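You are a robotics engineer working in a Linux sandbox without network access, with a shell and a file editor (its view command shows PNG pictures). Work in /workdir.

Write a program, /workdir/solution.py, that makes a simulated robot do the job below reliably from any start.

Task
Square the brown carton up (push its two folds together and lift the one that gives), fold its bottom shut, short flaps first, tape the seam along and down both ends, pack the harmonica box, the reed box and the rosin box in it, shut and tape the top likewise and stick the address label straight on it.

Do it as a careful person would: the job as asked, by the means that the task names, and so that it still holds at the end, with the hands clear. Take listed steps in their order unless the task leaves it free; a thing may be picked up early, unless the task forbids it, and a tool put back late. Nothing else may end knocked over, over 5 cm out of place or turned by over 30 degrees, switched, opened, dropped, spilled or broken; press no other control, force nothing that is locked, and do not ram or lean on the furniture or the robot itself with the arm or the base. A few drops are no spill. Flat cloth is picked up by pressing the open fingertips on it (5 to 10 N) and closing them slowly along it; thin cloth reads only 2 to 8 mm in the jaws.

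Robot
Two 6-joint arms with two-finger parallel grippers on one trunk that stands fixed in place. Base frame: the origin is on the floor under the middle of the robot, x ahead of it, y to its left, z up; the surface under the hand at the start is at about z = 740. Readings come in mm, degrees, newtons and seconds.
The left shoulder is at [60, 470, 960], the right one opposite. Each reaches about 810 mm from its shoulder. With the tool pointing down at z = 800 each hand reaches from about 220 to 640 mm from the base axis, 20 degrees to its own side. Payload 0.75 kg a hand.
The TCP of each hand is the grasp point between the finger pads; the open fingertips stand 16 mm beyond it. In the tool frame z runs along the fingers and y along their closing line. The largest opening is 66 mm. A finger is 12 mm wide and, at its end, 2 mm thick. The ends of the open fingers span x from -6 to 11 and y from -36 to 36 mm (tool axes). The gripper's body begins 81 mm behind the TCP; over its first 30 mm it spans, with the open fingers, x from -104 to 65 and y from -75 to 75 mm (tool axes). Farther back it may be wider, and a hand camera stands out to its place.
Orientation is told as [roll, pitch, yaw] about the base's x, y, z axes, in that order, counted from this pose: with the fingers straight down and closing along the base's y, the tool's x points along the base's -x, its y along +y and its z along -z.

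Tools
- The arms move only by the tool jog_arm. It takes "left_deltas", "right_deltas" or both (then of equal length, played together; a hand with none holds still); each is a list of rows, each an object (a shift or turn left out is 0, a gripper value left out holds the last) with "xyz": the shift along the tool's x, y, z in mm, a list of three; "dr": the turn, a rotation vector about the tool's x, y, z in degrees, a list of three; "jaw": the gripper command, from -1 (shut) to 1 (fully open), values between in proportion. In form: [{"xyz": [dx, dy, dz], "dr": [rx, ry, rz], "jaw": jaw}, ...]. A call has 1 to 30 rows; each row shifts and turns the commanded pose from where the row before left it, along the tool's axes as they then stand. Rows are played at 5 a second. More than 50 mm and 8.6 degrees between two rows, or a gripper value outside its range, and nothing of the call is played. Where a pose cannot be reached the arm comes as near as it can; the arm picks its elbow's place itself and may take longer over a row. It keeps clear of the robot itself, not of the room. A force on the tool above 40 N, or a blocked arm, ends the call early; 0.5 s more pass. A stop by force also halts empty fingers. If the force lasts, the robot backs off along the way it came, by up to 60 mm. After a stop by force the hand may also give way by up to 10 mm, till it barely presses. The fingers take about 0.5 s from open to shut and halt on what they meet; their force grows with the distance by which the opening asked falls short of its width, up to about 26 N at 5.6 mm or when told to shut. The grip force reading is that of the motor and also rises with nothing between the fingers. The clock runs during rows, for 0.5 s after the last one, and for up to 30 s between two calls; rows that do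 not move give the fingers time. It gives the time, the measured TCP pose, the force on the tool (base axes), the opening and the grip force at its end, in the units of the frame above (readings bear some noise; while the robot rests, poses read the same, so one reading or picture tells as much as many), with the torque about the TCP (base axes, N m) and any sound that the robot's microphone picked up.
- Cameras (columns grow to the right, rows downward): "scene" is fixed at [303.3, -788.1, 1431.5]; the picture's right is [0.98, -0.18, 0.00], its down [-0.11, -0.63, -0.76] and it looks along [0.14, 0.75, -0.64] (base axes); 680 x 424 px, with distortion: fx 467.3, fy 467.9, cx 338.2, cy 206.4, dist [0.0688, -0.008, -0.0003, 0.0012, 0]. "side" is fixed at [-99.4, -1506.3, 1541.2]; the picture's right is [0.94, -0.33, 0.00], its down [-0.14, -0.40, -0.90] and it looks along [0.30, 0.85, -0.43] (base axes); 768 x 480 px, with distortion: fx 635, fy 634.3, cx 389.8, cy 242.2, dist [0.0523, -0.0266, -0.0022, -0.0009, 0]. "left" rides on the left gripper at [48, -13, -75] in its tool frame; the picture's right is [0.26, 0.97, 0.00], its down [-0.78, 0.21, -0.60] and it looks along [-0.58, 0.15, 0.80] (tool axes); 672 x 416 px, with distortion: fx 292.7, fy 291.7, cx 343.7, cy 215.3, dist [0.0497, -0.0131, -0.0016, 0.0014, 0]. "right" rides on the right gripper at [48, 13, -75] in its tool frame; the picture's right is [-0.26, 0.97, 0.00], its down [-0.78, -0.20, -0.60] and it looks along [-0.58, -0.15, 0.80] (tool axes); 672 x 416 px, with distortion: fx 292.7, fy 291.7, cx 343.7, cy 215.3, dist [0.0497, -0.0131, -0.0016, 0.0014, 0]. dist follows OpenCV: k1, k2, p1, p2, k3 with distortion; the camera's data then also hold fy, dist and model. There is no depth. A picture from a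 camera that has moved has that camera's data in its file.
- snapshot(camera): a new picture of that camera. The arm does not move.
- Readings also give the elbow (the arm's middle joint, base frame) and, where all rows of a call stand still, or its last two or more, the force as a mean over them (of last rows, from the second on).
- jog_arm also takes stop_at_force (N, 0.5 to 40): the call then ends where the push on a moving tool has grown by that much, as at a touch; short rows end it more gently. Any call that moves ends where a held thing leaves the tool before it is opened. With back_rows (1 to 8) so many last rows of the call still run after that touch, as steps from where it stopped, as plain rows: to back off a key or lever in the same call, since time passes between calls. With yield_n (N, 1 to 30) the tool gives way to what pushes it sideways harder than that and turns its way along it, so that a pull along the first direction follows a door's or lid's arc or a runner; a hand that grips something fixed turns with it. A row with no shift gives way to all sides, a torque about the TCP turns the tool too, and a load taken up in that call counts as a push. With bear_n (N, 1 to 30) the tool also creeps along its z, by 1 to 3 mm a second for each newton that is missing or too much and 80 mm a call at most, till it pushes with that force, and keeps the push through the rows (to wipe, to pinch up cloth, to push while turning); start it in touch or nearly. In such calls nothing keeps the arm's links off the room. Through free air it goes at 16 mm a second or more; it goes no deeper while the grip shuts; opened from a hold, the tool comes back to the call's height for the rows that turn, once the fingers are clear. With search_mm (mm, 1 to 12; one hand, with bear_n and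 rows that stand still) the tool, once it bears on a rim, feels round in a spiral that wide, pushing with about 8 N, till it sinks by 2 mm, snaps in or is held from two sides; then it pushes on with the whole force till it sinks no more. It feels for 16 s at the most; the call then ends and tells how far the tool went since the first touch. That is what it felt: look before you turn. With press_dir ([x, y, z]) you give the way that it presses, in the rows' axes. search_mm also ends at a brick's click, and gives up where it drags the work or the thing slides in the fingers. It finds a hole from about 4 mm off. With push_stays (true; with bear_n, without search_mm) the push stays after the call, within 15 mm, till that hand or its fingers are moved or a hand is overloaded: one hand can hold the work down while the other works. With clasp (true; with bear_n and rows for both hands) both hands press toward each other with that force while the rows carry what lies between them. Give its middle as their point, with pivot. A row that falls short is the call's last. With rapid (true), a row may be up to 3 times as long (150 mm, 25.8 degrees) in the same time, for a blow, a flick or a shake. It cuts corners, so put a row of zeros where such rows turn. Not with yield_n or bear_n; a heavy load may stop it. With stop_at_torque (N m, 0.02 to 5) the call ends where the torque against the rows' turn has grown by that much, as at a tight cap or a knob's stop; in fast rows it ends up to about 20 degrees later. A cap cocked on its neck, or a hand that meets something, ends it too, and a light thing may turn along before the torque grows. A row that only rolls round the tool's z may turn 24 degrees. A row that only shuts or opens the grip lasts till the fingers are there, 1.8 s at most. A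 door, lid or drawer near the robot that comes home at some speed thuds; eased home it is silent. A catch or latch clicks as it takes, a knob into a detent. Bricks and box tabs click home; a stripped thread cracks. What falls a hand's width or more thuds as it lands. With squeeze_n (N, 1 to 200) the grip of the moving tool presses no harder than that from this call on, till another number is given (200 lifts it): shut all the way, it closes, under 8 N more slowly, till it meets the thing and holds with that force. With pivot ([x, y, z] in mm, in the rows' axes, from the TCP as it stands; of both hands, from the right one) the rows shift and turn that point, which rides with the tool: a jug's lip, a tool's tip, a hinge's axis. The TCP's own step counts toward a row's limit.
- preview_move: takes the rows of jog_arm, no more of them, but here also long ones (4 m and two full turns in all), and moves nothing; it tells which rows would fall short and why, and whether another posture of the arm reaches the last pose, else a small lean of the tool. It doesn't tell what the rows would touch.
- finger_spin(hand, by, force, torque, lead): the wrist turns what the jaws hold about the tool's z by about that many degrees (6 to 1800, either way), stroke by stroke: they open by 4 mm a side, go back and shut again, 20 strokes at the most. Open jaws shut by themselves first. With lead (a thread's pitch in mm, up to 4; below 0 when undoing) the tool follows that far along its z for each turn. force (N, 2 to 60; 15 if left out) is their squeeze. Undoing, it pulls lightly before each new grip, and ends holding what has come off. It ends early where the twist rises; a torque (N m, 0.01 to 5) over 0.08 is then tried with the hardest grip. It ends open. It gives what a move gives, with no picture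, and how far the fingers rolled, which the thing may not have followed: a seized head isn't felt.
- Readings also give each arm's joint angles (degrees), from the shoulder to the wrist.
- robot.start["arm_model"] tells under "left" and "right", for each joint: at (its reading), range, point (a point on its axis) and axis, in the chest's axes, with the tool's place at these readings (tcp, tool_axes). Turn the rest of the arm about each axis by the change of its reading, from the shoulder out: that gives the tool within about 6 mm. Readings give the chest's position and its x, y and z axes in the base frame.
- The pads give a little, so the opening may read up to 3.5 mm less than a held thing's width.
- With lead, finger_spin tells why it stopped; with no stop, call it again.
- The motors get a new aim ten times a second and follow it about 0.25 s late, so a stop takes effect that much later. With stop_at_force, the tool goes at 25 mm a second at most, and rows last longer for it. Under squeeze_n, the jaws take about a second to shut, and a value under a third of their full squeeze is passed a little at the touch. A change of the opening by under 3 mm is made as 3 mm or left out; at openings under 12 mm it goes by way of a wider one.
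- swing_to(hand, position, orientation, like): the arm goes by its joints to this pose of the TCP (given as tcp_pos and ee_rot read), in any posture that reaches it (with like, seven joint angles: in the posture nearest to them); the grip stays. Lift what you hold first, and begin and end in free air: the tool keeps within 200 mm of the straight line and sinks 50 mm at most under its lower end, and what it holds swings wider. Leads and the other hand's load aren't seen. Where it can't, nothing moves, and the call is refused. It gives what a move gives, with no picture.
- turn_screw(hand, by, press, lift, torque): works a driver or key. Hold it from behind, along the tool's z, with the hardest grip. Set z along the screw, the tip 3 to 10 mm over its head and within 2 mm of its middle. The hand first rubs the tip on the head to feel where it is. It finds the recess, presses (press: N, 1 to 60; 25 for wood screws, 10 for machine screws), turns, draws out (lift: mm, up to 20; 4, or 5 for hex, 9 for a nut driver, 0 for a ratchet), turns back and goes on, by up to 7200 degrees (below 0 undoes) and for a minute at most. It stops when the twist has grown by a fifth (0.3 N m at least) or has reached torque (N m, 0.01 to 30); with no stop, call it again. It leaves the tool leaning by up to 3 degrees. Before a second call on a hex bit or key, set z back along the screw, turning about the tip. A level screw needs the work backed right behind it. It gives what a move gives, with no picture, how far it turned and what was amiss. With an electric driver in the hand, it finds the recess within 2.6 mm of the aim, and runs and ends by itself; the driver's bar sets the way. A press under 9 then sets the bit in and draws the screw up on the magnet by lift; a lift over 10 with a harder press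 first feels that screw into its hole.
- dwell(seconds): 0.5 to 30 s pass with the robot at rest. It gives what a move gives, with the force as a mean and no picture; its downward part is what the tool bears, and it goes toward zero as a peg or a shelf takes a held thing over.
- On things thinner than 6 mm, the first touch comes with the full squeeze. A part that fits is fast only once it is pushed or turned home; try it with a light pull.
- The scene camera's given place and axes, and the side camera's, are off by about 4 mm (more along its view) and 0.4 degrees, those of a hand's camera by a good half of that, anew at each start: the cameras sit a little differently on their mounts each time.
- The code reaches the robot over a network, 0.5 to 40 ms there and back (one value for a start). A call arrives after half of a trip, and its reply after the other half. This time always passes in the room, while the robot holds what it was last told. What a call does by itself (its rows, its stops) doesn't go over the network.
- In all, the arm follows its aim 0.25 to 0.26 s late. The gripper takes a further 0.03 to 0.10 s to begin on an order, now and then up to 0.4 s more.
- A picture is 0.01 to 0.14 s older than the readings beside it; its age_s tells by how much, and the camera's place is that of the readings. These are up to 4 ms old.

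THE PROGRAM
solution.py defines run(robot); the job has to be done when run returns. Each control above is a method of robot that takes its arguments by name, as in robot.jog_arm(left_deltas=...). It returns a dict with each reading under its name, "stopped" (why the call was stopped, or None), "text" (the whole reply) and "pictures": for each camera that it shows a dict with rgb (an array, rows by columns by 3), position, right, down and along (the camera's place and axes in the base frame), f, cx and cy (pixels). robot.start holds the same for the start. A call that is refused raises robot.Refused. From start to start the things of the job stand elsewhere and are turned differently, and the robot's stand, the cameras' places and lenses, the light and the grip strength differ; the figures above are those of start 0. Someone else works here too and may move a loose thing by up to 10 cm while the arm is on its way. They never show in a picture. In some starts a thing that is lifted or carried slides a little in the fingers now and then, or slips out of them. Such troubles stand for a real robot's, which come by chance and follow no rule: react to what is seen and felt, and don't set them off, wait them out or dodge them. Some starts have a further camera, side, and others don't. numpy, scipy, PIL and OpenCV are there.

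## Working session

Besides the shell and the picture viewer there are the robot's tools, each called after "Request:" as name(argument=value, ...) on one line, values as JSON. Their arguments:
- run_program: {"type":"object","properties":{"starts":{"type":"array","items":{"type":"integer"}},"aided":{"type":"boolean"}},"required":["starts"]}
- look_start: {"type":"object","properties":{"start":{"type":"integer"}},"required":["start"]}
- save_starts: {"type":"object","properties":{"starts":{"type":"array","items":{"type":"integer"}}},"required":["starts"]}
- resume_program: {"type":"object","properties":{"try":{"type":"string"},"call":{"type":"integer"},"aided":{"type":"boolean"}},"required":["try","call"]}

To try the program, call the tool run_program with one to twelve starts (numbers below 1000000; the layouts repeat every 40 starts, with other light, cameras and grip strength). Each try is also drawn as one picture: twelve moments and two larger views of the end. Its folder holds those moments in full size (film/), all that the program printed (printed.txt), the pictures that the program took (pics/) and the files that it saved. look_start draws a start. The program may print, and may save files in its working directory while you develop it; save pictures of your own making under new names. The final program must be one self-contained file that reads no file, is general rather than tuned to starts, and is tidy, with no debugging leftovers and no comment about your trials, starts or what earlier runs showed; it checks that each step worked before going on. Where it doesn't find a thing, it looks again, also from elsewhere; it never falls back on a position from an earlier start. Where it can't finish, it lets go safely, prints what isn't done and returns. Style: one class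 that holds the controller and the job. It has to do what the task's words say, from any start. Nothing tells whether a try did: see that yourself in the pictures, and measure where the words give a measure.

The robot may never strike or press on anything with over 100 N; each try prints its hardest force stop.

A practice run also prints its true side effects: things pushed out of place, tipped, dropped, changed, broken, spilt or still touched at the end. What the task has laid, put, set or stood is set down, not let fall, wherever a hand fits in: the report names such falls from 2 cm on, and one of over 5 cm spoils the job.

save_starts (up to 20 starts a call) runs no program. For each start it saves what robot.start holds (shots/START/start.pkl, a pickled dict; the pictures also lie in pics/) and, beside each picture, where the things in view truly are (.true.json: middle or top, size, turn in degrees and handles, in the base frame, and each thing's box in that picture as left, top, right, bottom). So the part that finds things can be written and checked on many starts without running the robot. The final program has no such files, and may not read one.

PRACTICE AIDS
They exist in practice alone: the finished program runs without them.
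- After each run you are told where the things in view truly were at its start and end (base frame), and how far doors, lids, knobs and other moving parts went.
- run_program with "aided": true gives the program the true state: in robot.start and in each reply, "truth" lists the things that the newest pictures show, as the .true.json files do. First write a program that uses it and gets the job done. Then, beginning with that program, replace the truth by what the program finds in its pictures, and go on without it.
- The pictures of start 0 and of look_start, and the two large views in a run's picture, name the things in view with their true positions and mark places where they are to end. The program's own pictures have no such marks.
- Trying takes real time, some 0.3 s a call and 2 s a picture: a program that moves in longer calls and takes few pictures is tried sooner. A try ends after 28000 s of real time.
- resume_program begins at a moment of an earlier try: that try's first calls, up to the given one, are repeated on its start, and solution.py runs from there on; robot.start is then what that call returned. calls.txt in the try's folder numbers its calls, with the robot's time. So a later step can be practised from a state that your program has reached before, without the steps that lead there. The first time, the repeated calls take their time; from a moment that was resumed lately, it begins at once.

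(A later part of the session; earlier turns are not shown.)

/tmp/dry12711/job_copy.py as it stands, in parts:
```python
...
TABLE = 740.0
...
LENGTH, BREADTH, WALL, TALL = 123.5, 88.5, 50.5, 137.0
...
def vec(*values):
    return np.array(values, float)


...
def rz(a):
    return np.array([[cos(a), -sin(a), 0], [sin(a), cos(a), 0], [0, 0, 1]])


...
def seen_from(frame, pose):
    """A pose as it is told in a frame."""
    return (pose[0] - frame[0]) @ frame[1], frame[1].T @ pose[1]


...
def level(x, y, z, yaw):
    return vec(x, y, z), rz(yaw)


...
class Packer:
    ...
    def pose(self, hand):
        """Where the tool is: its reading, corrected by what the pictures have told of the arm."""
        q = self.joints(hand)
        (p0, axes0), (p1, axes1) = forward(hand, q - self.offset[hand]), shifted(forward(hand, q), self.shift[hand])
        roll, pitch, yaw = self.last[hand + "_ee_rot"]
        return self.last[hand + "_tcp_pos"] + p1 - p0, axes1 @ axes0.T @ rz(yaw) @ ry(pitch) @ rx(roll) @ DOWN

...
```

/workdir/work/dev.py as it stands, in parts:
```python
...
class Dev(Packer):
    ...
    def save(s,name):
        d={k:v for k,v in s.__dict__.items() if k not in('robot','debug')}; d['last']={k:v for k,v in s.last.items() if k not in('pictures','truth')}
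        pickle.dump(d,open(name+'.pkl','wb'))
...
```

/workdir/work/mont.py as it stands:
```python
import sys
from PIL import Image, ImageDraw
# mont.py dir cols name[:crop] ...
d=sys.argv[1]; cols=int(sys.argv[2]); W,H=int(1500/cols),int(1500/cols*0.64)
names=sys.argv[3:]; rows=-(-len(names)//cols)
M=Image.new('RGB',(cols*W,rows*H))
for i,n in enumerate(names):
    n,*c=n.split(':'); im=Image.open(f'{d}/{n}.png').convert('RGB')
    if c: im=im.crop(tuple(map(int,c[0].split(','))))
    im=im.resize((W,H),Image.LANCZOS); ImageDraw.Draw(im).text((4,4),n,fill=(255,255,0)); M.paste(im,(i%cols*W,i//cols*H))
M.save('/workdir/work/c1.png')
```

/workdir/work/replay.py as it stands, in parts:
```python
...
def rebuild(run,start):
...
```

```bash
cd /workdir; cat work/src/58_pack.py; cat work/dev.py
```

```text
    # ---- Moving the small boxes

    def plan_carry(self, name, frame, routes):
        """The best way to take a small box at frame and set it down along one of routes, lists of its poses; or None."""
        _, width, height = self.things[name].extras
        opening = min(OPENING, width + 16)
        for hand in HANDS:
            plans = []
            for tilt, roll in itertools.product((0, 12, -12, 22, -22, 40, -40), (0, 180)):
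                grasp = tip_at((0, 0, 8 - height / 2), lean(0, tilt, roll))
                tool = placed(frame, grasp)
                first, path = self.rate(hand, [shifted(tool, 70 * frame[1][:, 2]), tool], (name,), opening)
                if first > 0:
                    fingers = self.balls(hand, path[1], opening)[:2 * len(FINGER)]
                    first = min(first, 2 * room_between(fingers, self.obstacles("table", name)) + 12)
                for route in routes if first > 0 else ():
                    second, later = self.rate(hand, [placed(pose, grasp) for pose in route], (name,), width + 10)
                    if second > 0:
                        plans.append(SimpleNamespace(merit=min(first, second) + 0.05 * (first + second), hand=hand, grasp=grasp,
                                                     opening=opening, first=path[0], later=later[0], route=route))
            if plans:
                return max(plans, key=lambda plan: plan.merit)
        return None

    def draw_near(self, name, routes):
        """Drags a small box that no hand can take to a place at which one can."""
        box = self.things[name]
        start, (length, width, height) = box.frame, box.extras
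        spots = [vec(x * (length / 2 - 9), y * (width / 2 - 9), height / 2) for x in (0, 1, -1) for y in (0, 1, -1)]
        obstacles = self.obstacles("table", name)
        least = min(room_between(footprint(box, start), obstacles), 5) - 2
        for by in sorted(itertools.product(range(-160, 161, 20), repeat=2), key=lambda by: math.hypot(*by))[1:]:
            goal = shifted(start, (*by, 0))
            if (goal[0][0] > self.edge + 25
                    and all(room_between(footprint(box, frame), obstacles) > least for frame in between(start, goal, 8))
                    and all(self.plan_carry(name, frame, routes) for frame in between(start, goal, 4)[2:])
                    and self.drag_alone(name, goal, spots)):
                return
        raise RuntimeError(f"no hand finds a way to move the {name}")

    def carry(self, name, routes):
        """Takes a small box and sets it down along the best of routes, lists of its poses."""
        self.handled = name
        for _ in range(3):
            plan = self.plan_carry(name, self.things[name].frame, routes)
            if plan:
                break
            self.draw_near(name, routes)
        else:
            raise RuntimeError(f"the {name} doesn't come within reach")
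        hand, (length, width, _) = plan.hand, self.things[name].extras
        self.note(name, hand, plan.grasp[1][:, 2], "score %.0f" % plan.merit)
        self.clear_for(hand)
        self.grip({hand: OPENING})
        self.travel(hand, plan.first)
        rise = 28 * self.things[name].frame[1][:, 2]
        self.go(hand, shifted(placed(self.confirm(name, hand), plan.grasp), rise))
        tool = placed(self.confirm(name, hand), plan.grasp)
        self.grip({hand: plan.opening})
        self.settle({hand: shifted(tool, rise)})
        self.nudge(hand, -rise, step=8)
        self.grip({hand: 0}, squeeze_n=10)
        self.show("gripped")
        self.take(hand, name, width, plan.grasp, vec(*[(x * (length - width), 0, 0, width / 2) for x in (-0.5, 0, 0.5)]))
        self.go(hand, shifted(tool, 70 * UP), step=10)
        self.travel(hand, plan.later)
        self.set_down(hand, plan.route, width + 8)

    def check_grip(self, hand, name, width):
        if not max(width - 6, 0.6) < self.gap(hand) < width + 4:
            raise RuntimeError(f"the {name} isn't in the {hand} hand")

    def check_hold(self, hand):
        if self.gap(hand) < 12:
            raise RuntimeError(f"the {self.holds[hand]} has slipped from the {hand} hand")

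    def take(self, hand, name, width, grasp, balls, weight=0):
        """Checks that a hand holds a thing, which is these balls in its own frame, and from now on counts it as its load."""
        self.check_grip(hand, name, width)
        inside = seen_from(grasp, ORIGIN)
        self.holds[hand], self.grasp[hand], self.load[hand] = name, grasp, carried(inside, balls)
        self.burden[hand] = weight, inside[0]
        del self.room[name]

    def set_down(self, hand, route, opening):
        """Takes what a hand holds along route, a list of its poses, lets go of it and comes back the same way."""
        name = self.holds[hand]
        poses = [placed(pose, self.grasp[hand]) for pose in route]
        self.check_hold(hand)
        self.settle({hand: poses[0]})
        poses = [shifted(pose, self.goal(hand)[0] - poses[0][0]) for pose in poses]
        self.go(hand, *poses[1:-1], shifted(poses[-1], 10 * UP), step=12)
        self.go(hand, poses[-1], step=4)
        self.check_hold(hand)
        self.show("down")
        self.unload(hand)
        self.go(hand, poses[-1], hold=1)
        self.grip({hand: opening}, squeeze_n=200)
        self.register(name, moved(self.things[name], level(*route[-1][0], yaw_of(route[-1]))))
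        self.handled = None
        self.go(hand, *poses[-2::-1], step=12)
        self.grip({hand: OPENING})

    def unload(self, hand):
        self.holds[hand], self.load[hand], self.burden[hand] = None, np.zeros((0, 4)), (0, np.zeros(3))

    def pack(self, name):
        """Sets a box into the carton: the two long ones side by side in its middle, the small one on them."""
        top = self.things["carton"].frame
        side = {"reed box": 1, "harmonica box": -1, "rosin box": 0}[name]
        floor = -95 if side else max(self.things[other].extras[2] for other in ITEMS if other != name) - 96
        _, width, height = self.things[name].extras
        rest = floor + width / 2 * sin(15 * abs(side)) + height / 2 * cos(15 * side)
        steps = [(0, 135, 0), (0, 20, 0), (0, rest + 35, 0), (28, rest + 27, 15), (28, rest, 15)]
        self.room["carton"] = blocks(top, *[((s * (LENGTH - 2), 0, -8), (4, 2 * BREADTH, 188)) for s in (1, -1)],
                                     *[((0, s * (BREADTH - 2), -8), (2 * LENGTH, 4, 188)) for s in (1, -1)])
        self.carry(name, [[placed(top, (vec(0, y * side, z), rx(roll * side) @ rz(about))) for y, z, roll in steps]
                          for about in (0, 180)])
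        self.register("carton", self.things["carton"])
        self.handled = name
        if not self.is_packed(name):
            raise RuntimeError(f"the {name} isn't in the carton")
        self.handled = None

    def is_packed(self, name):
        """Looks into the open carton, and tells whether a small box is in it."""
        top = self.things["carton"].frame
        self.clear_for(LEFT)
        view = self.look(LEFT, top[0] - 75 * UP, itertools.product((yaw_of(top), yaw_of(top) + 180), (0, 8), (350, 400)))
        points = carried(top, lattice(range(-110, 111, 5), range(-75, 76, 5), (-65,)))[:, :3]
        shown = sample(likeness(view, ITEM_COLOURS[name]), project(view, self.eye(view), points)[None]) > 0.3
        self.note("inside", name, 25 * shown.sum())
        if 25 * shown.sum() < 700:
            return False
        self.room.pop(name, None)
        self.done.add(f"pack the {name}")
        return True
import sys,os,pickle,time,traceback,glob
sys.path.insert(0,'/workdir/work')
os.system('cat %s/*.py > job_copy.py'%os.environ.get('SRC','/workdir/work/src')); sys.path.insert(0,os.getcwd())
from job_copy import *
import job_copy
np.set_printoptions(suppress=True,linewidth=200,precision=1)
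LOG=open('log.txt','w')
def log(*a): print(*a,file=LOG,flush=True)
def fr(p): return '(%.0f,%.0f,%.0f)'%(*p[0][:2],yaw_of(p)) if p else 'NONE'
TN={'gun':'blue tape gun','label':'address label','carton':'brown carton','label on top':'address label'}
def true_frame(T,name,like):
    """true frame and extras of a thing, given the truth and the thing as believed"""
    t=T.get(TN.get(name,name))
    if not t: return None
    c=vec(*t['centre']); near=lambda yaw,per:yaw_of(like.frame)+wrap(yaw-yaw_of(like.frame),per); z=like.frame[0][2]
    if name=='gun': return level(*c[:2],z,t['yaw']),()
    if name.startswith('label'): return level(*c[:2],z,near(t['yaw']+90,180)),()
    if name in ITEMS: return level(*c[:2],z,near(t['yaw'],180)),like.extras
    now=lambda k:T.get(k,{}).get('now',np.nan)
    if like.shape is flat_shape: return level(*(c+rz(t['yaw'])@vec(85,0,0))[:2],z,t['yaw']),()
    if like.shape is tube_shape: return level(*(c+rz(t['yaw'])@vec(85,0,0))[:2],z,t['yaw']),(np.nanmax([now('left wall'),now('right wall'),-1]),)
    yaw=near(t['yaw'],180); ax=rz(yaw); s=1 if (like.frame[0]-c)@ax[:,1]>0 else -1
    end='top' if like.shape is upright_shape else 'bottom'
    ab=('front','back')[::s]; lw=T.get('left wall') or T.get('left %s flap'%end); rw=T.get('right wall') or T.get('right %s flap'%end)
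    lr=('left','right')
    if lw and (vec(*lw['centre'])-c)@ax[:,0]>0 or rw and (vec(*rw['centre'])-c)@ax[:,0]<0: lr=lr[::-1]
    return level(*(c+s*86.7*ax[:,1])[:2],z,yaw),tuple(now('%s %s flap'%(k,end)) for k in (ab[0],lr[1],ab[1],lr[0]))+(90-np.nanmax([now('left wall'),now('right wall'),-1]),)*(len(like.extras)-4)
class Dev(Packer):
    fix=True   # replace bad perception by the truth
    stop_at=None; quiet=False
    def __init__(s,robot,state=None):
        s.n=0; s.truth={}; s.k=0; s.ncase=0
        if state:
            super().__init__(FakeRobot(1)); s.robot=robot
            if not state.startswith('/'):
                r,n=state.split('/'); state=glob.glob(f'/workdir/runs/{r}*/{n}.pkl')[0]
            s.__dict__.update(pickle.load(open(state,'rb'))); s.resumed=True
        else: super().__init__(robot); s.resumed=False
    def survey(s):
        if s.resumed: return
        t0=time.time(); super().survey(); log('SURVEY t=%.0f'%s.last['clock'],'edge',s.edge,s.end,'off',s.offset['left'],s.offset['right'],'real %.0f'%(time.time()-t0))
        for n,t in s.things.items(): s.compare('survey',n,t)
    def compare(s,tag,name,t):
        tf=true_frame(s.truth,name,t)
        if not tf: log('   ',tag,name,fr(t.frame),t.extras,'a%.2f'%t.agreement,'no truth'); return False
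        e=vec(*(t.frame[0]-tf[0][0])[:2],wrap(yaw_of(t.frame)-yaw_of(tf[0]))); ee=t.extras-vec(*tf[1]); tr=s.truth[TN.get(name,name)]
        bad=np.abs(e).max()>7 or len(ee) and np.nanmax(np.abs(np.append(ee,0)))>9
        log('   ',tag,name,t.shape.__name__[:6] if name=='carton' else '',fr(tf[0]),vec(*tf[1]) if name=='carton' else '','err',e,ee.round() if name=='carton' else '','a%.2f'%t.agreement,'tilt',tr['tilt'],'BAD' if bad else '')
        if bad and s.fix: t.frame=tf[0]; t.extras=np.where(np.isnan(vec(*tf[1])),t.extras,vec(*tf[1]))
        return bad
    def save(s,name):
        d={k:v for k,v in s.__dict__.items() if k not in('robot','debug')}; d['last']={k:v for k,v in s.last.items() if k not in('pictures','truth')}
        pickle.dump(d,open(name+'.pkl','wb'))
    def stage(s,name):
        s.k+=1; s.save('s%d'%s.k); log('== s%d #%d t=%.0f %s %s'%(s.k,s.n,s.last['clock'],time.strftime('%H:%M'),name))
        if s.stop_at and s.stop_at in name: raise SystemExit
    def call(s,name,**k):
        s.n+=1; r=super().call(name,**k)
        if r.get('stopped'): log('  STOP #%d'%s.n,r['stopped'][:160])
        for ln in r.get('text','').splitlines():
            if 'heard' in ln.lower() and ('snap' in ln or 'rip' not in ln): log('  SOUND #%d'%s.n,ln[:200])
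        if name=='snapshot': s.truth.update({t['name'].replace('brown carton ',''):t for t in r.get('truth',[])})
        return r
    def snap(s,camera):
        v=super().snap(camera); v.n=s.n; v.sum=int(v.rgb.sum()); return v
    def identify(s,guesses,views,*a,**k):
        s.ncase+=1
        case=dict(guesses=[{**vars(g),'shape':g.shape.__name__} for g in guesses],views=s.dump_views(views),cal=s.cal(),truth=s.truth,name=s.seeking)
        pickle.dump(case,open('case%03d.pkl'%s.ncase,'wb'))
        r=super().identify(guesses,views,*a,**k); tag='case%d/%d'%(s.ncase,len(views))
        if r is None:
            log('   ',tag,s.seeking,'NOT FOUND')
            if s.fix:
                g=guesses[0]; r=thing(g.shape,g.colour,g.frame,g.extras); s.compare('guess',s.seeking,r)
        else: s.compare(tag,s.seeking,r)
        return r
    def locate(s,name,*a,**k): s.seeking=name; s.truth={}; return super().locate(name,*a,**k)
    def glance(s,name,*a,**k): s.seeking=name; s.truth={}; return super().glance(name,*a,**k)
    def in_hand(s,hand,spread):
        s.truth={}; s.ncase+=1; name=s.holds[hand]; snaps=[]; snap=s.snap
        s.snap=lambda c:(snaps.append(snap(c)),snaps[-1])[1]
        try: g=super().in_hand(hand,spread)
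        finally:
            del s.snap; t=s.truth.get(TN[name],{}); nominal=placed(s.pose(hand),seen_from(s.grasp[hand],ORIGIN))
            pickle.dump(dict(guesses=[dict(shape=s.things[name].shape.__name__,colour=s.things[name].colour,frame=nominal,extras=())],views=s.dump_views(snaps),cal=s.cal(),truth=s.truth,name=name,pose=s.pose(hand),spread=spread),open('case%03d.pkl'%s.ncase,'wb'))
        f=placed(s.pose(hand),seen_from(g,ORIGIN)); d=seen_from(nominal,f)
        log('    case%d in_hand'%s.ncase,name,'shift',d[0],'turn',turn_between(np.eye(3),d[1]),'fit',f[0],'tilt %.1f'%np.degrees(np.arccos(f[1][2,2])),'pitch %.1f'%np.degrees(np.arcsin(-f[1][2,0])),'truth',{k:v for k,v in t.items() if k in('centre','yaw','tilt')})
        return g
    def dump_views(s,views): return [{k:v for k,v in vars(v).items() if k in('camera','told','distortion','focal','centre','read','n','sum')} for v in views]
    def cal(s): return {k:getattr(s,k) for k in('offset','shift','skew','grey')}
    def note(s,*a): log('  ',*a)
    def say(s,tag='',hs=HANDS):
        log(tag,'#%d'%s.n,*['%s p%s e%s F%s g%.1f'%(h[0].upper(),s.pose(h)[0].round().astype(int),s.miss(h).round().astype(int),np.round(s.last[h+'_force']).astype(int),s.gap(h)) for h in hs])
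    def show(s,tag='',cams=('scene',),hs=HANDS):
        s.truth={}
        for c in cams: s.call('snapshot',camera=c if c in s.skew else 'scene')
        s.say(tag,hs); T=s.truth; c=T.get('brown carton',{})
        log('     carton',c.get('centre'),c.get('yaw'),c.get('tilt'),' '.join('%s=%d'%(''.join(w[0] for w in k.split()),t['now']) for k,t in sorted(T.items()) if 'now' in t and t['now'] and k!='back wall'),
            *[(k[:5],t['centre'],t['yaw'],t['tilt']) for k,t in T.items() if k.endswith(s.holds[LEFT] or '#') or k.endswith(s.holds[RIGHT] or s.handled or '#')])
    def roller(s,top,grasp):
        p,R=s.pose(RIGHT); r=p+R@((ROLLER-grasp[0])@grasp[1]); log('     roller',(r-top[0])@top[1],'heard',len(s.heard),set(s.heard))
    def go_on(s):
        try: s.finish(); log('FINISHED t=%.0f'%s.last['clock'],'not done:',[j for j in JOB if j not in s.done])
        except SystemExit: log('STOPPED')
        except Exception: log('FAILED',traceback.format_exc()[-900:])
        s.show('end',('scene','side'))
class FakeRobot:
    Refused=KeyError
    def __init__(s,i=1): s.start=pickle.load(open(f'/workdir/shots/{i}/start.pkl','rb'))
def why(b,hand,poses,ignore=('carton',),other=None,gap=None,absent=()):
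    out=[]
    if not all(inverse(hand,p) for p in poses): return 'unreach %s'%[(i,round(np.linalg.norm(p[0]-HAND*p[1][:,2]-SHOULDER[hand]))) for i,p in enumerate(poses) if not inverse(hand,p)]
    for first in inverse(hand,poses[0]):
        f=b.chain({hand:poses[1:]},{hand:first},60,15)
        if not f: out.append('jump'); continue
        P=np.array(f[0][hand]); names=list(b.room)
        cl={n:min(b.clearance(hand,q,[m for m in names if m!=n],None,False,gap) for q in P) for n in names if n not in ignore}
        cl['self']=min(b.clearance(hand,q,names,None,False,gap) for q in P)-.01
        if other is not None: cl['other']=min(b.clearance(hand,q,names,other,False,gap) for q in P)
        n=min(cl,key=cl.get)
        out.append('q4 %d..%d q5 %d..%d q6 %d..%d q3>%d q2<%d %s %d first %d'%(P[:,3].min(),P[:,3].max(),P[:,4].min(),P[:,4].max(),P[:,5].min(),P[:,5].max(),P[:,2].min(),P[:,1].max(),n,cl[n],b.clearance(hand,first,absent,other,True,gap)))
    return out
def _ready(s,way,options,common=((),),**k):
    try: return Packer.ready(s,way,options,common,**k)
    except RuntimeError:
        for hand in options:
            kk={'ignore':(),'other':s.other_arm(hand) if len(options)==1 else None,**k}
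            for o in sorted([(*c,*o) for c in common for o in options[hand]],key=lambda o:-s.rate(hand,way(hand,*o),**kk)[0])[:3]: s.note('WHY',hand,o,why(s,hand,way(hand,*o),**kk))
        raise
Dev.ready=_ready
NOISE=int(os.environ.get('NOISE',0))
class Dry(Dev):
    def call(s,name,**k):
        for h in HANDS:
            rows=k.get(h+'_deltas') or [{}]
            if 'jaw' in rows[-1]: s.last[h+'_finger_gap']=(rows[-1]['jaw']+1)*33
            q=s.aimed[h]-s.offset[h]; p,R=forward(h,q); s.last[h+'_joint angles']=np.insert(q,2,0); s.last[h+'_tcp_pos']=p
            s.last[h+'_ee_rot']=Rotation.from_matrix(R@DOWN.T).as_euler('xyz',degrees=True)
        s.last['clock']+=k.get('seconds',.5)+.2*max(len(k.get(h+'_deltas',[])) for h in HANDS); s.n+=1
        s.heard+=['rip']*2
        return {'stopped':None}
    def swing(s,hand,target): s.aimed[hand]=target; return Packer.swing(s,hand,target)
    def note(s,*a):
        s.notes.append(' '.join(str(x) for x in a))
        if a[0]=='TROUBLE' and not NOISE: raise Exception(a[1])
    def stage(s,name): s.notes.append('== '+name); s.at=name
    def show(s,*a,**k): pass
    def roller(s,*a): pass
    def snap(s,c): return SimpleNamespace(camera='scene',told=(vec(0,0,2000),DOWN),distortion=[0]*5,focal=vec(1,1),centre=vec(1,1),likeness={c:np.ones((4,4),np.float32) for c in HUES},balanced=np.ones((4,4,3),np.float32))
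    def survey(s): pass
    def check_grip(s,*a): pass
    def check_hold(s,*a): pass
    def brownness(s,view,balls): return np.full(len(balls),.7 if len(s.notes)%1==0 and s.flip() else .4)
    def flip(s): s.fl=not getattr(s,'fl',False); return s.fl
    def in_hand(s,hand,spread):
        if NOISE and s.holds[hand]=='gun':
            g=s.grasp[hand]; return g[0],ry(-s.rng.uniform(0,10))@g[1]
        return s.grasp[hand]
    def locate(s,*a,**k):
        s.shake=NOISE; r=Dev.locate(s,*a,**k); s.shake=0; return r
    def is_packed(s,name):
        top=s.things['carton'].frame; s.clear_for(LEFT); s.look(LEFT, top[0] - 75 * UP, itertools.product((yaw_of(top), yaw_of(top) + 180), (0, 8), (350, 400))); s.room.pop(name,None); return True
    def touch_table(s,*a): pass
    def identify(s,guesses,views,*a,**k):
        g=guesses[0]
        if getattr(s,'shake',0) and s.seeking=='carton':
            return moved(g,(g.frame[0]+vec(*s.rng.normal(0,5,2),0),rz(s.rng.normal(0,1.6))@g.frame[1]))
        return g
def resumed(robot,cls=Dev,runs='[01][0-9][0-9]_*'):
    """the Dev whose saved state matches this moment"""
    st=robot.start
    for f in sorted(glob.glob(f'/workdir/runs/{runs}/log.txt'))[::-1]:
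        for k,t in re.findall(r'== (s\d+) #\d+ t=(\d+)',open(f).read()):
            if abs(float(t)-st['clock'])<40:
                p=os.path.dirname(f)+'/'+k+'.pkl'; l=pickle.load(open(p,'rb'))['last']
                if max(np.abs(vec(*l[h+'_joint angles'])-st[h+'_joint angles']).max() for h in HANDS)<.35 and max(abs(l[h+'_finger_gap']-st[h+'_finger_gap']) for h in HANDS)<1 and abs(l['clock']-st['clock'])<25:
                    log('resuming',p); b=cls(robot,p); b.fix=False; return b
    raise Exception('no state')
```

```bash
cd /workdir; cp solution.py work/solution_v15.py; cat > solution.py <<'EOF'
def run(robot):
    s=robot.start
    print({k:v for k,v in s.items() if k not in('pictures','truth','arm_model','text')})
    for c in ('scene','side','left','right'):
        r=robot.snapshot(camera=c)
        if c in('scene',): 
            for t in r['truth']:
                if 'carton' in t['name']: print({k:v for k,v in t.items() if k in('name','centre','yaw','tilt','now')})
EOF
```

```text
(no output)
```

Request:
resume_program(try="096_start232", call=573, aided=true)

```text
start 232: the program ran to its end; ended at 1176 s after 4 calls; force stops 0; side effects: post carton left top is still touched; post carton right top is still touched; post carton front top is still touched; picture: runs/097_start232/film.png
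truly, at the start (base frame, mm): brown carton middle [477.0, -244.0, 742.0], turned -108.0 degrees; harmonica box middle [325.0, 91.0, 755.0], turned 95.0 degrees; brown carton inside top [434.0, -231.0, 828.0], turned -108.0 degrees; reed box middle [462.0, 22.0, 753.0], turned -113.0 degrees; rosin box middle [428.0, 129.0, 754.0], turned -124.0 degrees; address label middle [599.0, 49.0, 815.0], turned -86.0 degrees; brown carton back bottom flap middle [336.0, -378.0, 752.0], turned to 0.0 degrees (shut 90.0, open 0.0); brown carton back wall middle [425.0, -406.0, 752.0], turned to 178.0 degrees (shut 90.0, open 0.0); brown carton front bottom flap middle [387.0, -216.0, 742.0], turned to 0.0 degrees (shut 90.0, open 0.0); brown carton left bottom flap middle [402.0, -183.0, 749.0], turned to 0.0 degrees (shut 90.0, open 0.0); brown carton left wall middle [487.0, -211.0, 749.0], turned to 2.0 degrees (shut 90.0, open 0.0); brown carton right bottom flap middle [329.0, -412.0, 745.0], turned to -0.0 degrees (shut 90.0, open 0.0); brown carton right wall middle [415.0, -440.0, 745.0], turned to 2.0 degrees (shut 90.0, open 0.0); brown carton back top flap middle [515.0, -434.0, 752.0], turned to 0.0 degrees (shut 90.0, open 0.0); brown carton front top flap middle [566.0, -272.0, 742.0], turned to 0.0 degrees (shut 90.0, open 0.0); brown carton left top flap middle [573.0, -238.0, 749.0], turned to 0.0 degrees (shut 90.0, open 0.0)
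truly, at the end (base frame, mm): brown carton middle [409.0, -27.0, 792.0], turned -88.0 degrees; harmonica box middle [295.0, -33.0, 762.0], turned 94.0 degrees; reed box middle [358.0, -32.0, 760.0], turned -86.0 degrees; rosin box middle [328.0, -27.0, 790.0], turned 93.0 degrees; address label middle [599.0, 49.0, 815.0], turned -86.0 degrees; brown carton right top flap middle [326.0, -114.0, 822.0], turned to 113.7 degrees (shut 90.0, open 0.0); brown carton left top flap middle [320.0, 47.0, 840.0], turned to 89.1 degrees (shut 90.0, open 0.0); brown carton right wall middle [328.0, -153.0, 792.0], turned to 89.1 degrees (shut 90.0, open 0.0); brown carton right bottom flap middle [325.0, -110.0, 746.0], turned to 89.9 degrees (shut 90.0, open 0.0); brown carton left wall middle [318.0, 90.0, 792.0], turned to 89.1 degrees (shut 90.0, open 0.0); brown carton front top flap middle [412.0, -27.0, 886.0], turned to -2.7 degrees (shut 90.0, open 0.0); brown carton back wall middle [236.0, -36.0, 792.0], turned to 90.9 degrees (shut 90.0, open 0.0); brown carton back bottom flap middle [279.0, -34.0, 742.0], turned to 90.2 degrees (shut 90.0, open 0.0); brown carton front bottom flap middle [366.0, -28.0, 742.0], turned to 90.1 degrees (shut 90.0, open 0.0); brown carton left bottom flap middle [320.0, 47.0, 746.0], turned to 89.9 degrees (shut 90.0, open 0.0); brown carton back top flap middle [237.0, -36.0, 886.0], turned to 1.3 degrees (shut 90.0, open 0.0)
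truly, parts that move: brown carton back bottom flap turns from 90 (shut) to 0 (open) degrees: 0 at the start, -1.5 to 90.3 on the way, 90.2 at the end; brown carton back wall turns from 90 (shut) to 0 (open) degrees: 178 at the start, 45 to 178 on the way, 90.9 at the end; brown carton front bottom flap turns from 90 (shut) to 0 (open) degrees: 0 at the start, -0.5 to 90.3 on the way, 90.1 at the end; brown carton left bottom flap turns from 90 (shut) to 0 (open) degrees: 0 at the start, 0 to 149.3 on the way, 89.9 at the end; brown carton left wall turns from 90 (shut) to 0 (open) degrees: 2 at the start, 2 to 135 on the way, 89.1 at the end; brown carton right bottom flap turns from 90 (shut) to 0 (open) degrees: -0 at the start, -0 to 148.2 on the way, 89.9 at the end; brown carton right wall turns from 90 (shut) to 0 (open) degrees: 2 at the start, 2 to 135 on the way, 89.1 at the end; brown carton back top flap turns from 90 (shut) to 0 (open) degrees: 0 at the start, 0 to 4.2 on the way, 1.3 at the end
{'stopped': None, 'clock': 1175.8, 'left_tcp_pos': [343.1, 44.1, 852.4], 'left_ee_rot': [-1.3, 26.4, 93.7], 'left_force': [-5.1, 11.3, 21.6], 'left_moment': [-0.33, -1.43, 0.81], 'left_finger_gap': 0.0, 'left_grasp_force': 26.0, 'left_joint angles': [51.0, 26.5, 0.0, 98.2, 24.6, 35.0, 127.2], 'left_elbow': [178.0, 325.1, 1202.1], 'right_tcp_pos': [327.3, -88.5, 826.2], 'right_ee_rot': [0.7, 25.7, -84.5], 'right_force': [-3.7, -4.1, 3.4], 'right_moment': [0.06, -0.03, 0.04], 'right_finger_gap': 0.0, 'right_grasp_force': 25.6, 'right_joint angles': [47.2, 24.8, 0.0, 107.4, 34.0, 34.4, 105.7], 'right_elbow': [182.2, -338.0, 1207.0], "left joints allow a turn about the tool's z of": [300.0, -40.0], "right joints allow a turn about the tool's z of": [70.0, -280.0], 'chest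 position': [-0.2, 0.3, 959.8], 'chest axes': [[1.0, 0.0, 0.0004], [0.0, 1.0, -0.0002], [-0.0004, 0.0002, 1.0]]}
{'name': 'brown carton', 'centre': [409.0, -27.0, 792.0], 'yaw': -88.0, 'tilt': 90}
{'name': 'brown carton inside', 'yaw': -88.0}
{'name': 'brown carton right top flap', 'centre': [326.0, -114.0, 822.0], 'now': 113.6}
{'name': 'brown carton left top flap', 'centre': [320.0, 47.0, 840.0], 'now': 89.1}
{'name': 'brown carton right wall', 'centre': [328.0, -153.0, 792.0], 'now': 89.1}
{'name': 'brown carton right bottom flap', 'centre': [325.0, -110.0, 746.0], 'now': 89.9}
{'name': 'brown carton left wall', 'centre': [318.0, 90.0, 792.0], 'now': 89.1}
{'name': 'brown carton front top flap', 'centre': [412.0, -27.0, 886.0], 'now': -2.7}
{'name': 'brown carton back wall', 'centre': [236.0, -36.0, 792.0], 'now': 90.9}
{'name': 'brown carton back bottom flap', 'centre': [279.0, -34.0, 742.0], 'now': 90.2}
{'name': 'brown carton front bottom flap', 'centre': [366.0, -28.0, 742.0], 'now': 90.1}
{'name': 'brown carton left bottom flap', 'centre': [320.0, 47.0, 746.0], 'now': 89.9}
```

```bash
cd /workdir; cp work/solution_v15.py solution.py; ls runs/097_start232/pics | grep png; python3 work/mont.py runs/097_start232/pics 2 $(ls runs/097_start232/pics | grep png | tail -4 | sed 's/.png//; s/scene/scene:80,0,400,260/; s/side/side:200,40,520,245/')
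```

```text
628_scene.png
629_side.png
630_left.png
631_right.png
```

View /workdir/work/c1.png

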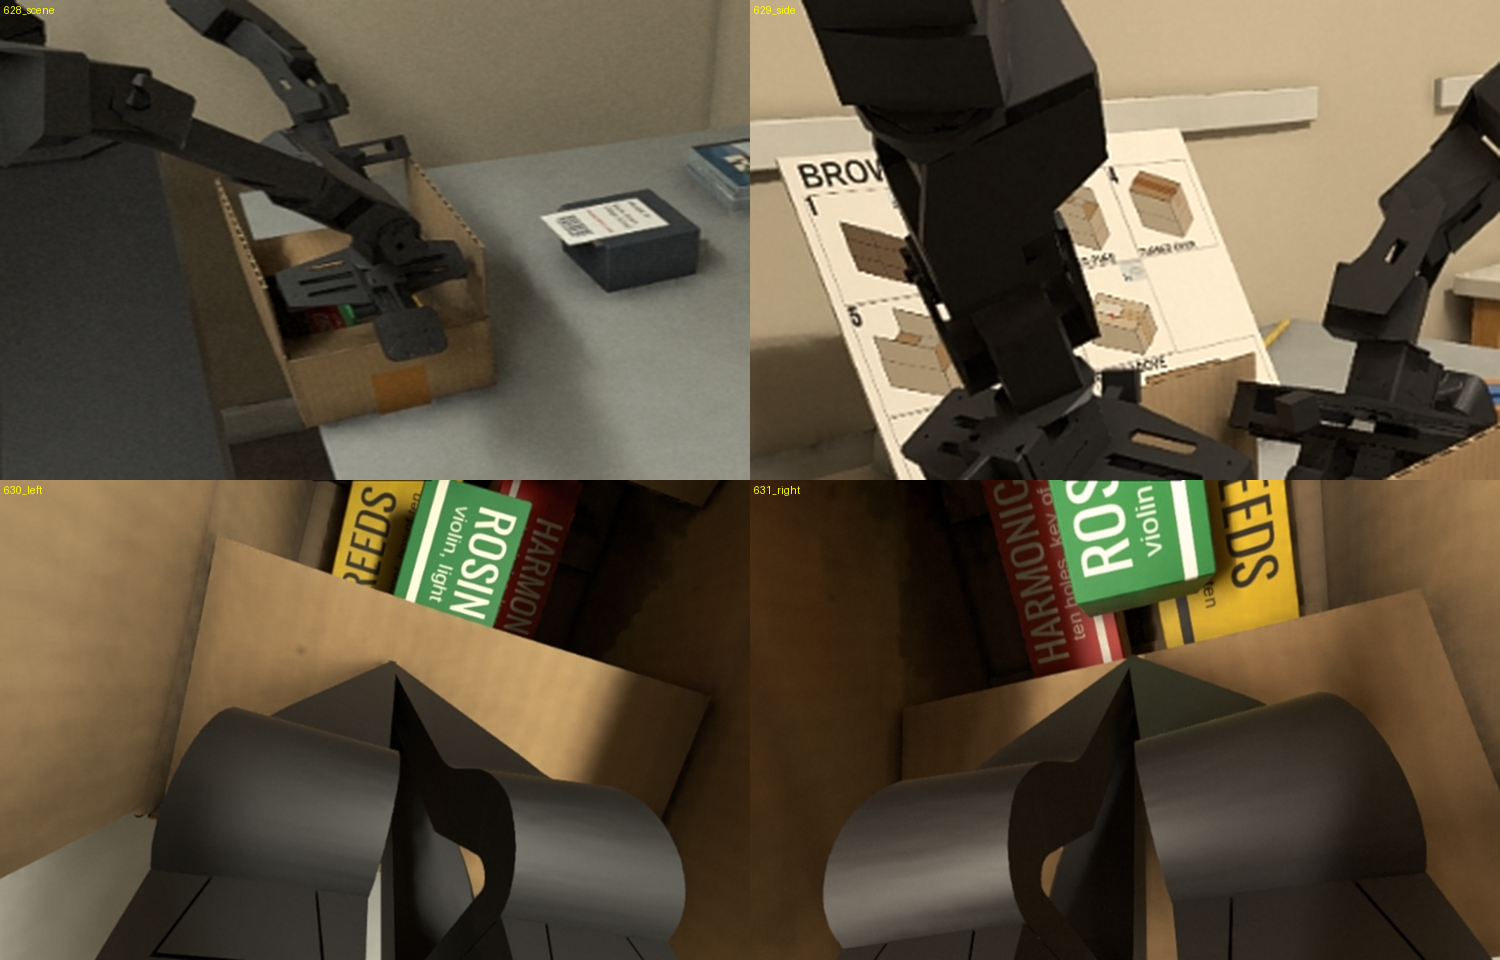

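```bash
cd /workdir; cat work/src/35_survey.py; cat > work/t232.py <<'EOF'
from replay import *
b=rebuild('096',232)
print(b.offset,b.shift)
b.last.update({'left_tcp_pos': [343.1, 44.1, 852.4], 'left_ee_rot': [-1.3, 26.4, 93.7],'left_joint angles': [51.0, 26.5, 0.0, 98.2, 24.6, 35.0, 127.2],'right_tcp_pos': [327.3, -88.5, 826.2], 'right_ee_rot': [0.7, 25.7, -84.5],'right_joint angles': [47.2, 24.8, 0.0, 107.4, 34.0, 34.4, 105.7]})
top=level(*(vec(409,-27,0)+rz(-88)@vec(0,-86.7,0))[:2],TABLE+TALL+WALL,92)
print('top',fr(top))
for h in HANDS:
    p=seen_from(top,b.pose(h)); print(h,p[0],'z',p[1][:,2],'y',p[1][:,1],'body',p[0]-81*p[1][:,2])
EOF
cd work; timeout 500 python3 t232.py
```

```text
    def register(self, name, found):
        """Keeps a thing that was found, and takes it as an obstacle."""
        self.things[name] = found
        if name in ("gun", "label"):
            frame = found.frame[0], found.frame[1] @ rx(180 * (found.shape is overturned_shape))
            self.room[name] = blocks(frame, *(GUN_BOXES if name == "gun" else FEEDER_BOXES))
        else:
            corners = np.vstack(found.shape(*found.extras))
            self.room[name] = blocks(found.frame, ((corners.max(axis=0) + corners.min(axis=0)) / 2, np.ptp(corners, axis=0)))

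    def find(self, sought, views, within=2000, twins=(0,)):
        """Searches and fits a thing. Of its turns by twins, which look much alike, it keeps the one that fits best."""
        self.search(sought, views, within)
        tries = [moved(sought, (sought.frame[0], sought.frame[1] @ rz(twin))) for twin in twins]
        for each in tries:
            self.fit([each], views)
        return max(tries, key=lambda each: each.agreement)

    def fixed_views(self):
        return [self.snap(camera) for camera in self.skew if camera not in HANDS]

    def look(self, hand, target, sights):
        """Takes a picture of target with a hand's camera, from the best of sights: azimuth, tilt and distance."""
        place, axes = self.mount[hand]

        def way(azimuth, tilt, reach, roll):
            sight = lean(azimuth, tilt, roll)
            tool = sight @ rz(90) @ rx(-10) @ axes.T
            return [(target - reach * sight[:, 2] - tool @ place, tool)]

        options = [(*sight, roll) for sight in sights for roll in (0, 45, -45, 90, -90)]
        self.ready_one(hand, way, options)
        return self.snap(hand)

    def looks(self, target, hands, aside=0):
        """Pictures of target from those of hands that are free, with open fingers, and from the fixed cameras."""
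        hands = [hand for hand in hands if not self.holds[hand]]
        if any(self.gap(hand) < 60 for hand in hands):
            self.grip({hand: OPENING for hand in hands})
        views = []
        for hand in hands:
            azimuth = heading(target - SHOULDER[hand]) + aside
            views.append(self.look(hand, target, [(azimuth + by, tilt, 470) for by in (0, -15, 15) for tilt in (35, 48)]))
        return views + self.fixed_views()

    def identify(self, guesses, views, spread=LYING):
        """The guess that fits the pictures best, once it is fitted; None if none fits, even after a search. The first
        guess, which is the likeliest, wins a near tie."""
        def merit(entry):
            return entry[1].agreement + 0.04 * (entry[0] is guesses[0])

        def best_of(tries):
            for _, each in tries:
                self.fit([each], views)
            return max(tries, key=merit)

        for within in (0, 150, 2000):
            tries = [(each, moved(each, each.frame, spread)) for each in guesses]
            for _, each in tries if within else ():
                self.search(each, views, within, sorted(range(-180, 180, 4), key=abs)[:90 if each.colour == "blue" else 45])
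            best = best_of(tries)
            rivals = [(each, moved(each, best[1].frame, spread)) for each in guesses
                      if each.shape is best[1].shape is not box_shape]
            if rivals[1:]:
                best = max(best, best_of(rivals), key=merit)
            if best[1].agreement > 0.5:
                return best[1]
        return None

    def locate(self, name, *guesses, hands=HANDS):
        """Looks at a thing, if need be from several sides. It is expected as one of guesses, or else as it last was."""
        guesses = guesses or [self.things[name]]
        self.register(name, guesses[0])
        frame, views = guesses[0].frame, []
        middle = frame[0] + frame[1] @ np.mean([solid.mean(axis=0) for solid in guesses[0].shape(*guesses[0].extras)], axis=0)
        for aside in (0, *self.random.uniform((25, -45), (45, -25))):
            views += self.looks(middle, hands, aside)
            found = self.identify(guesses, views) or aside and self.identify(guesses, views, ASLANT)
            if found:
                if name == "carton" and aside:
                    height = next(each.frame[0][2] for each in guesses if each.shape is found.shape)
                    found.frame = level(*found.frame[0][:2], height, yaw_of(found.frame))
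                self.register(name, found)
                return found
        raise RuntimeError(f"the {name} isn't found")

    def glance(self, name, *hands):
        """Looks at a thing from where the hands are, and gives its place."""
        found = self.identify([self.things[name]], [self.snap(hand) for hand in hands] + self.fixed_views())
        if found:
            self.register(name, found)
        return self.things[name].frame

    def confirm(self, name, *hands):
        """Checks that a thing has stayed in its place, and gives this. Raises if it hasn't. As a glance is less sure than
        a full look, it is allowed more leeway when the step is tried again."""
        before, tries = self.things[name].frame, self.tried.count(self.tried[-1])
        if any(apart(self.glance(name, *hands), before) > (8 + 4 * tries, 7 + tries)):
            raise RuntimeError(f"the {name} has moved")
        return self.things[name].frame

    def in_hand(self, hand, spread):
        """Looks how what a hand holds lies in it, and gives the hand's pose in its frame."""
        known = self.things[self.holds[hand]]
        held = thing(known.shape, known.colour, placed(self.pose(hand), seen_from(self.grasp[hand], ORIGIN)), (), spread)
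        self.fit([held], [self.snap(camera) for camera in self.skew])
        if held.agreement < 0.3:
            raise RuntimeError(f"the {self.holds[hand]} isn't seen in the {hand} hand")
        return seen_from(held.frame, self.pose(hand))

    def hope_for(self, shape=None, frame=None, extras=None):
        """Notes a way in which the step in hand may leave the carton."""
        now = self.things["carton"]
        self.hoped.append(thing(shape or now.shape, "brown", frame or now.frame, now.extras if extras is None else extras))

    def review(self):
        """Looks at what has become of the carton."""
        hoped, self.hoped = self.hoped, []
        carton = self.locate("carton", *hoped, self.things["carton"])
        if carton.shape is upturned_shape and min(carton.extras[1:4:2]) > 75:  # the folded flaps keep the walls from shearing
            self.register("carton", thing(upturned_shape, "brown", carton.frame, carton.extras[:4]))

    def survey(self):
        """Looks the table over, finds the things, and learns from their outlines how the arms and cameras are off."""
        self.room["unseen"] = block((500, 0, 780), (900, 1500, 80)) + block((820, -250, 880), (400, 700, 300))
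        self.travel(RIGHT, REST)
        views = []
        for jitter in (0, 5):
            for hand in HANDS:
                for q in SURVEY[hand]:
                    self.travel(hand, q + jitter * vec(1, -1, -1, 1, 1, 1))
                    views.append(self.snap(hand))
                self.travel(hand, REST)
            views += self.fixed_views()
            if self.find_all(views):
                break
        else:
            raise RuntimeError("not all things were found")
        del self.room["unseen"]
        self.home = self.things["gun"].frame
        self.map_table(views)

    def find_all(self, views):
        self.learn_grey(views)
        flat = thing(flat_shape, "brown", level(0, 0, TABLE, 0))
        self.search(flat, views, turns=range(0, 180, 4))
        flats = [thing(flat_shape, "brown", (flat.frame[0], flat.frame[1] @ rz(about))) for about in (0, 180)]
        for each in flats:
            self.fit([each], views, (25, 18, 12, 8, 5, 4), calibrate=True)
        found = {"carton": max(flats, key=lambda each: each.agreement)}
        self.fit([found["carton"]], views, (12, 8, 5), calibrate=True)
        for name, size in ITEMS.items():
            found[name] = self.find(small_box(name, ORIGIN, size[2]), views, twins=(0, 90))
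        found["gun"] = self.find(thing(gun_shape, "blue", level(0, 0, TABLE + 29, 0)), views)
        found["label"] = label = self.find(thing(label_shape, "white", level(0, 0, TABLE + 75, 0)), views)
        label.frame = level(*label.frame[0], wrap(yaw_of(label.frame), 180))
        self.fit(list(found.values()), views, (5, 4, 3), calibrate=True)
        for name, each in found.items():
            self.register(name, each)
        return min(each.agreement for each in found.values()) > 0.45

    def map_table(self, views):
        """Finds the bare table and its near edge, and takes whatever else stands at its far side as an obstacle."""
        colours = np.array([self.from_above(view, view.balanced, TABLE) for view in views])
        sight = np.array([self.from_above(view, view.hidden, TABLE, 1) == 0 for view in views])
        shade = colours.mean(axis=3)
        grey = sight & (np.ptp(colours, axis=3) < 0.07 * shade) & (np.abs(shade - 1) < 0.35)
        bare = cv2.medianBlur((grey.sum(axis=0) > 0.3 * sight.sum(axis=0)).astype(np.uint8), 5)
        blue = np.ma.median(np.ma.array(colours[..., 2], mask=~sight), axis=0)  # the table is bluer than the floor
        xs, ys = GRID[1:-1, 0, 0], GRID[0, 1:-1, 1]
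        rise = np.ma.median(blue[2:] - blue[:-2], axis=1)
        self.edge = xs[np.argmax(rise * (xs > 180) * (xs < 400))]
        fall = np.ma.median((blue[:, :-2] - blue[:, 2:])[1:-1][np.abs(xs - self.edge - 150) < 140], axis=0)
        self.end = ys[np.argmax(fall * (ys > 330))]
        known = [box for name in self.things for box in self.room[name]]
        other = [(x, y) for x, y in GRID[1::3, 1::3][cv2.dilate(bare, np.ones((5, 5)))[1::3, 1::3] == 0]
                 if x > self.edge + 400 and room_between(vec((x, y, TABLE, 0)), known) > 45]
        self.room["clutter"] = [box for middle in range(-700, 461, 60)
                                for box in block((190 + min([x for x, y in other if abs(y - middle) <= 30] + [900]), middle, 880),
                                                 (400, 60, 280))]Traceback (most recent call last):
  File "/workdir/work/t232.py", line 1, in <module>
    from replay import *
  File "/workdir/work/replay.py", line 1, in <module>
    from case import *
  File "/workdir/work/case.py", line 2, in <module>
    from mont import mont
  File "/workdir/work/mont.py", line 4, in <module>
    d=sys.argv[1]; cols=int(sys.argv[2]); W,H=int(1500/cols),int(1500/cols*0.64)
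      ~~~~~~~~^^^
IndexError: list index out of range
```

```bash
cd /workdir/work; mv mont.py mg.py; grep -n "mont(" *.py | head -5; ls __pycache__ | grep mont; cat > mont.py <<'EOF'
from PIL import Image
import numpy as np
def mont(images,out='/workdir/work/c1.png',cols=3,*a,**k):
    W=1500//cols; H=int(W*.64); rows=-(-len(images)//cols); M=Image.new('RGB',(cols*W,rows*H))
    for i,im in enumerate(images):
        im=Image.open(im) if isinstance(im,str) else Image.fromarray(im) if isinstance(im,np.ndarray) else im
        M.paste(im.convert('RGB').resize((W,H),Image.LANCZOS),(i%cols*W,i//cols*H))
    M.save(out)
EOF
timeout 550 python3 t232.py
```

```text
cal1.py:46:    pickle.dump(D,open(f'runs/{run}/cal2.pkl','wb'));mont([ims[i] for i in (0,1,2,3,30,31)],2,'work/c1.png')
case.py:34:    mont(ims,cols,out,scale/2)
film.py:10:mont(I,int(sys.argv[2]),'/workdir/work/c1.png',float(sys.argv[3]),[os.path.basename(f)[:-4] for f in F])
pic.py:18:    mont(I,int(sys.argv[1]),'/workdir/work/c1.png',float(sys.argv[2]),N)
see.py:27:    mont(ims,cols,out,scale/2)
True
{'left': array([-0. ,  0.4, -0.3,  2.2, -3.3, -1.5]), 'right': array([-0.4, -0.5,  0.2, -0.4,  0.3,  1.7])} {'left': array([-2.7, -0.5,  0.5]), 'right': array([ 0.8,  0.2, -3. ])}
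top (322,-30,92)
left [ 63.6 -28.4 -71.4] z [-0.5 -0.1 -0.9] y [-0.1  1.  -0. ] body [103.  -22.7  -0.8]
right [ -61.4   -5.6 -101.4] z [ 0.4  0.  -0.9] y [ 0. -1.  0.] body [-96.4  -6.5 -28.4]
```

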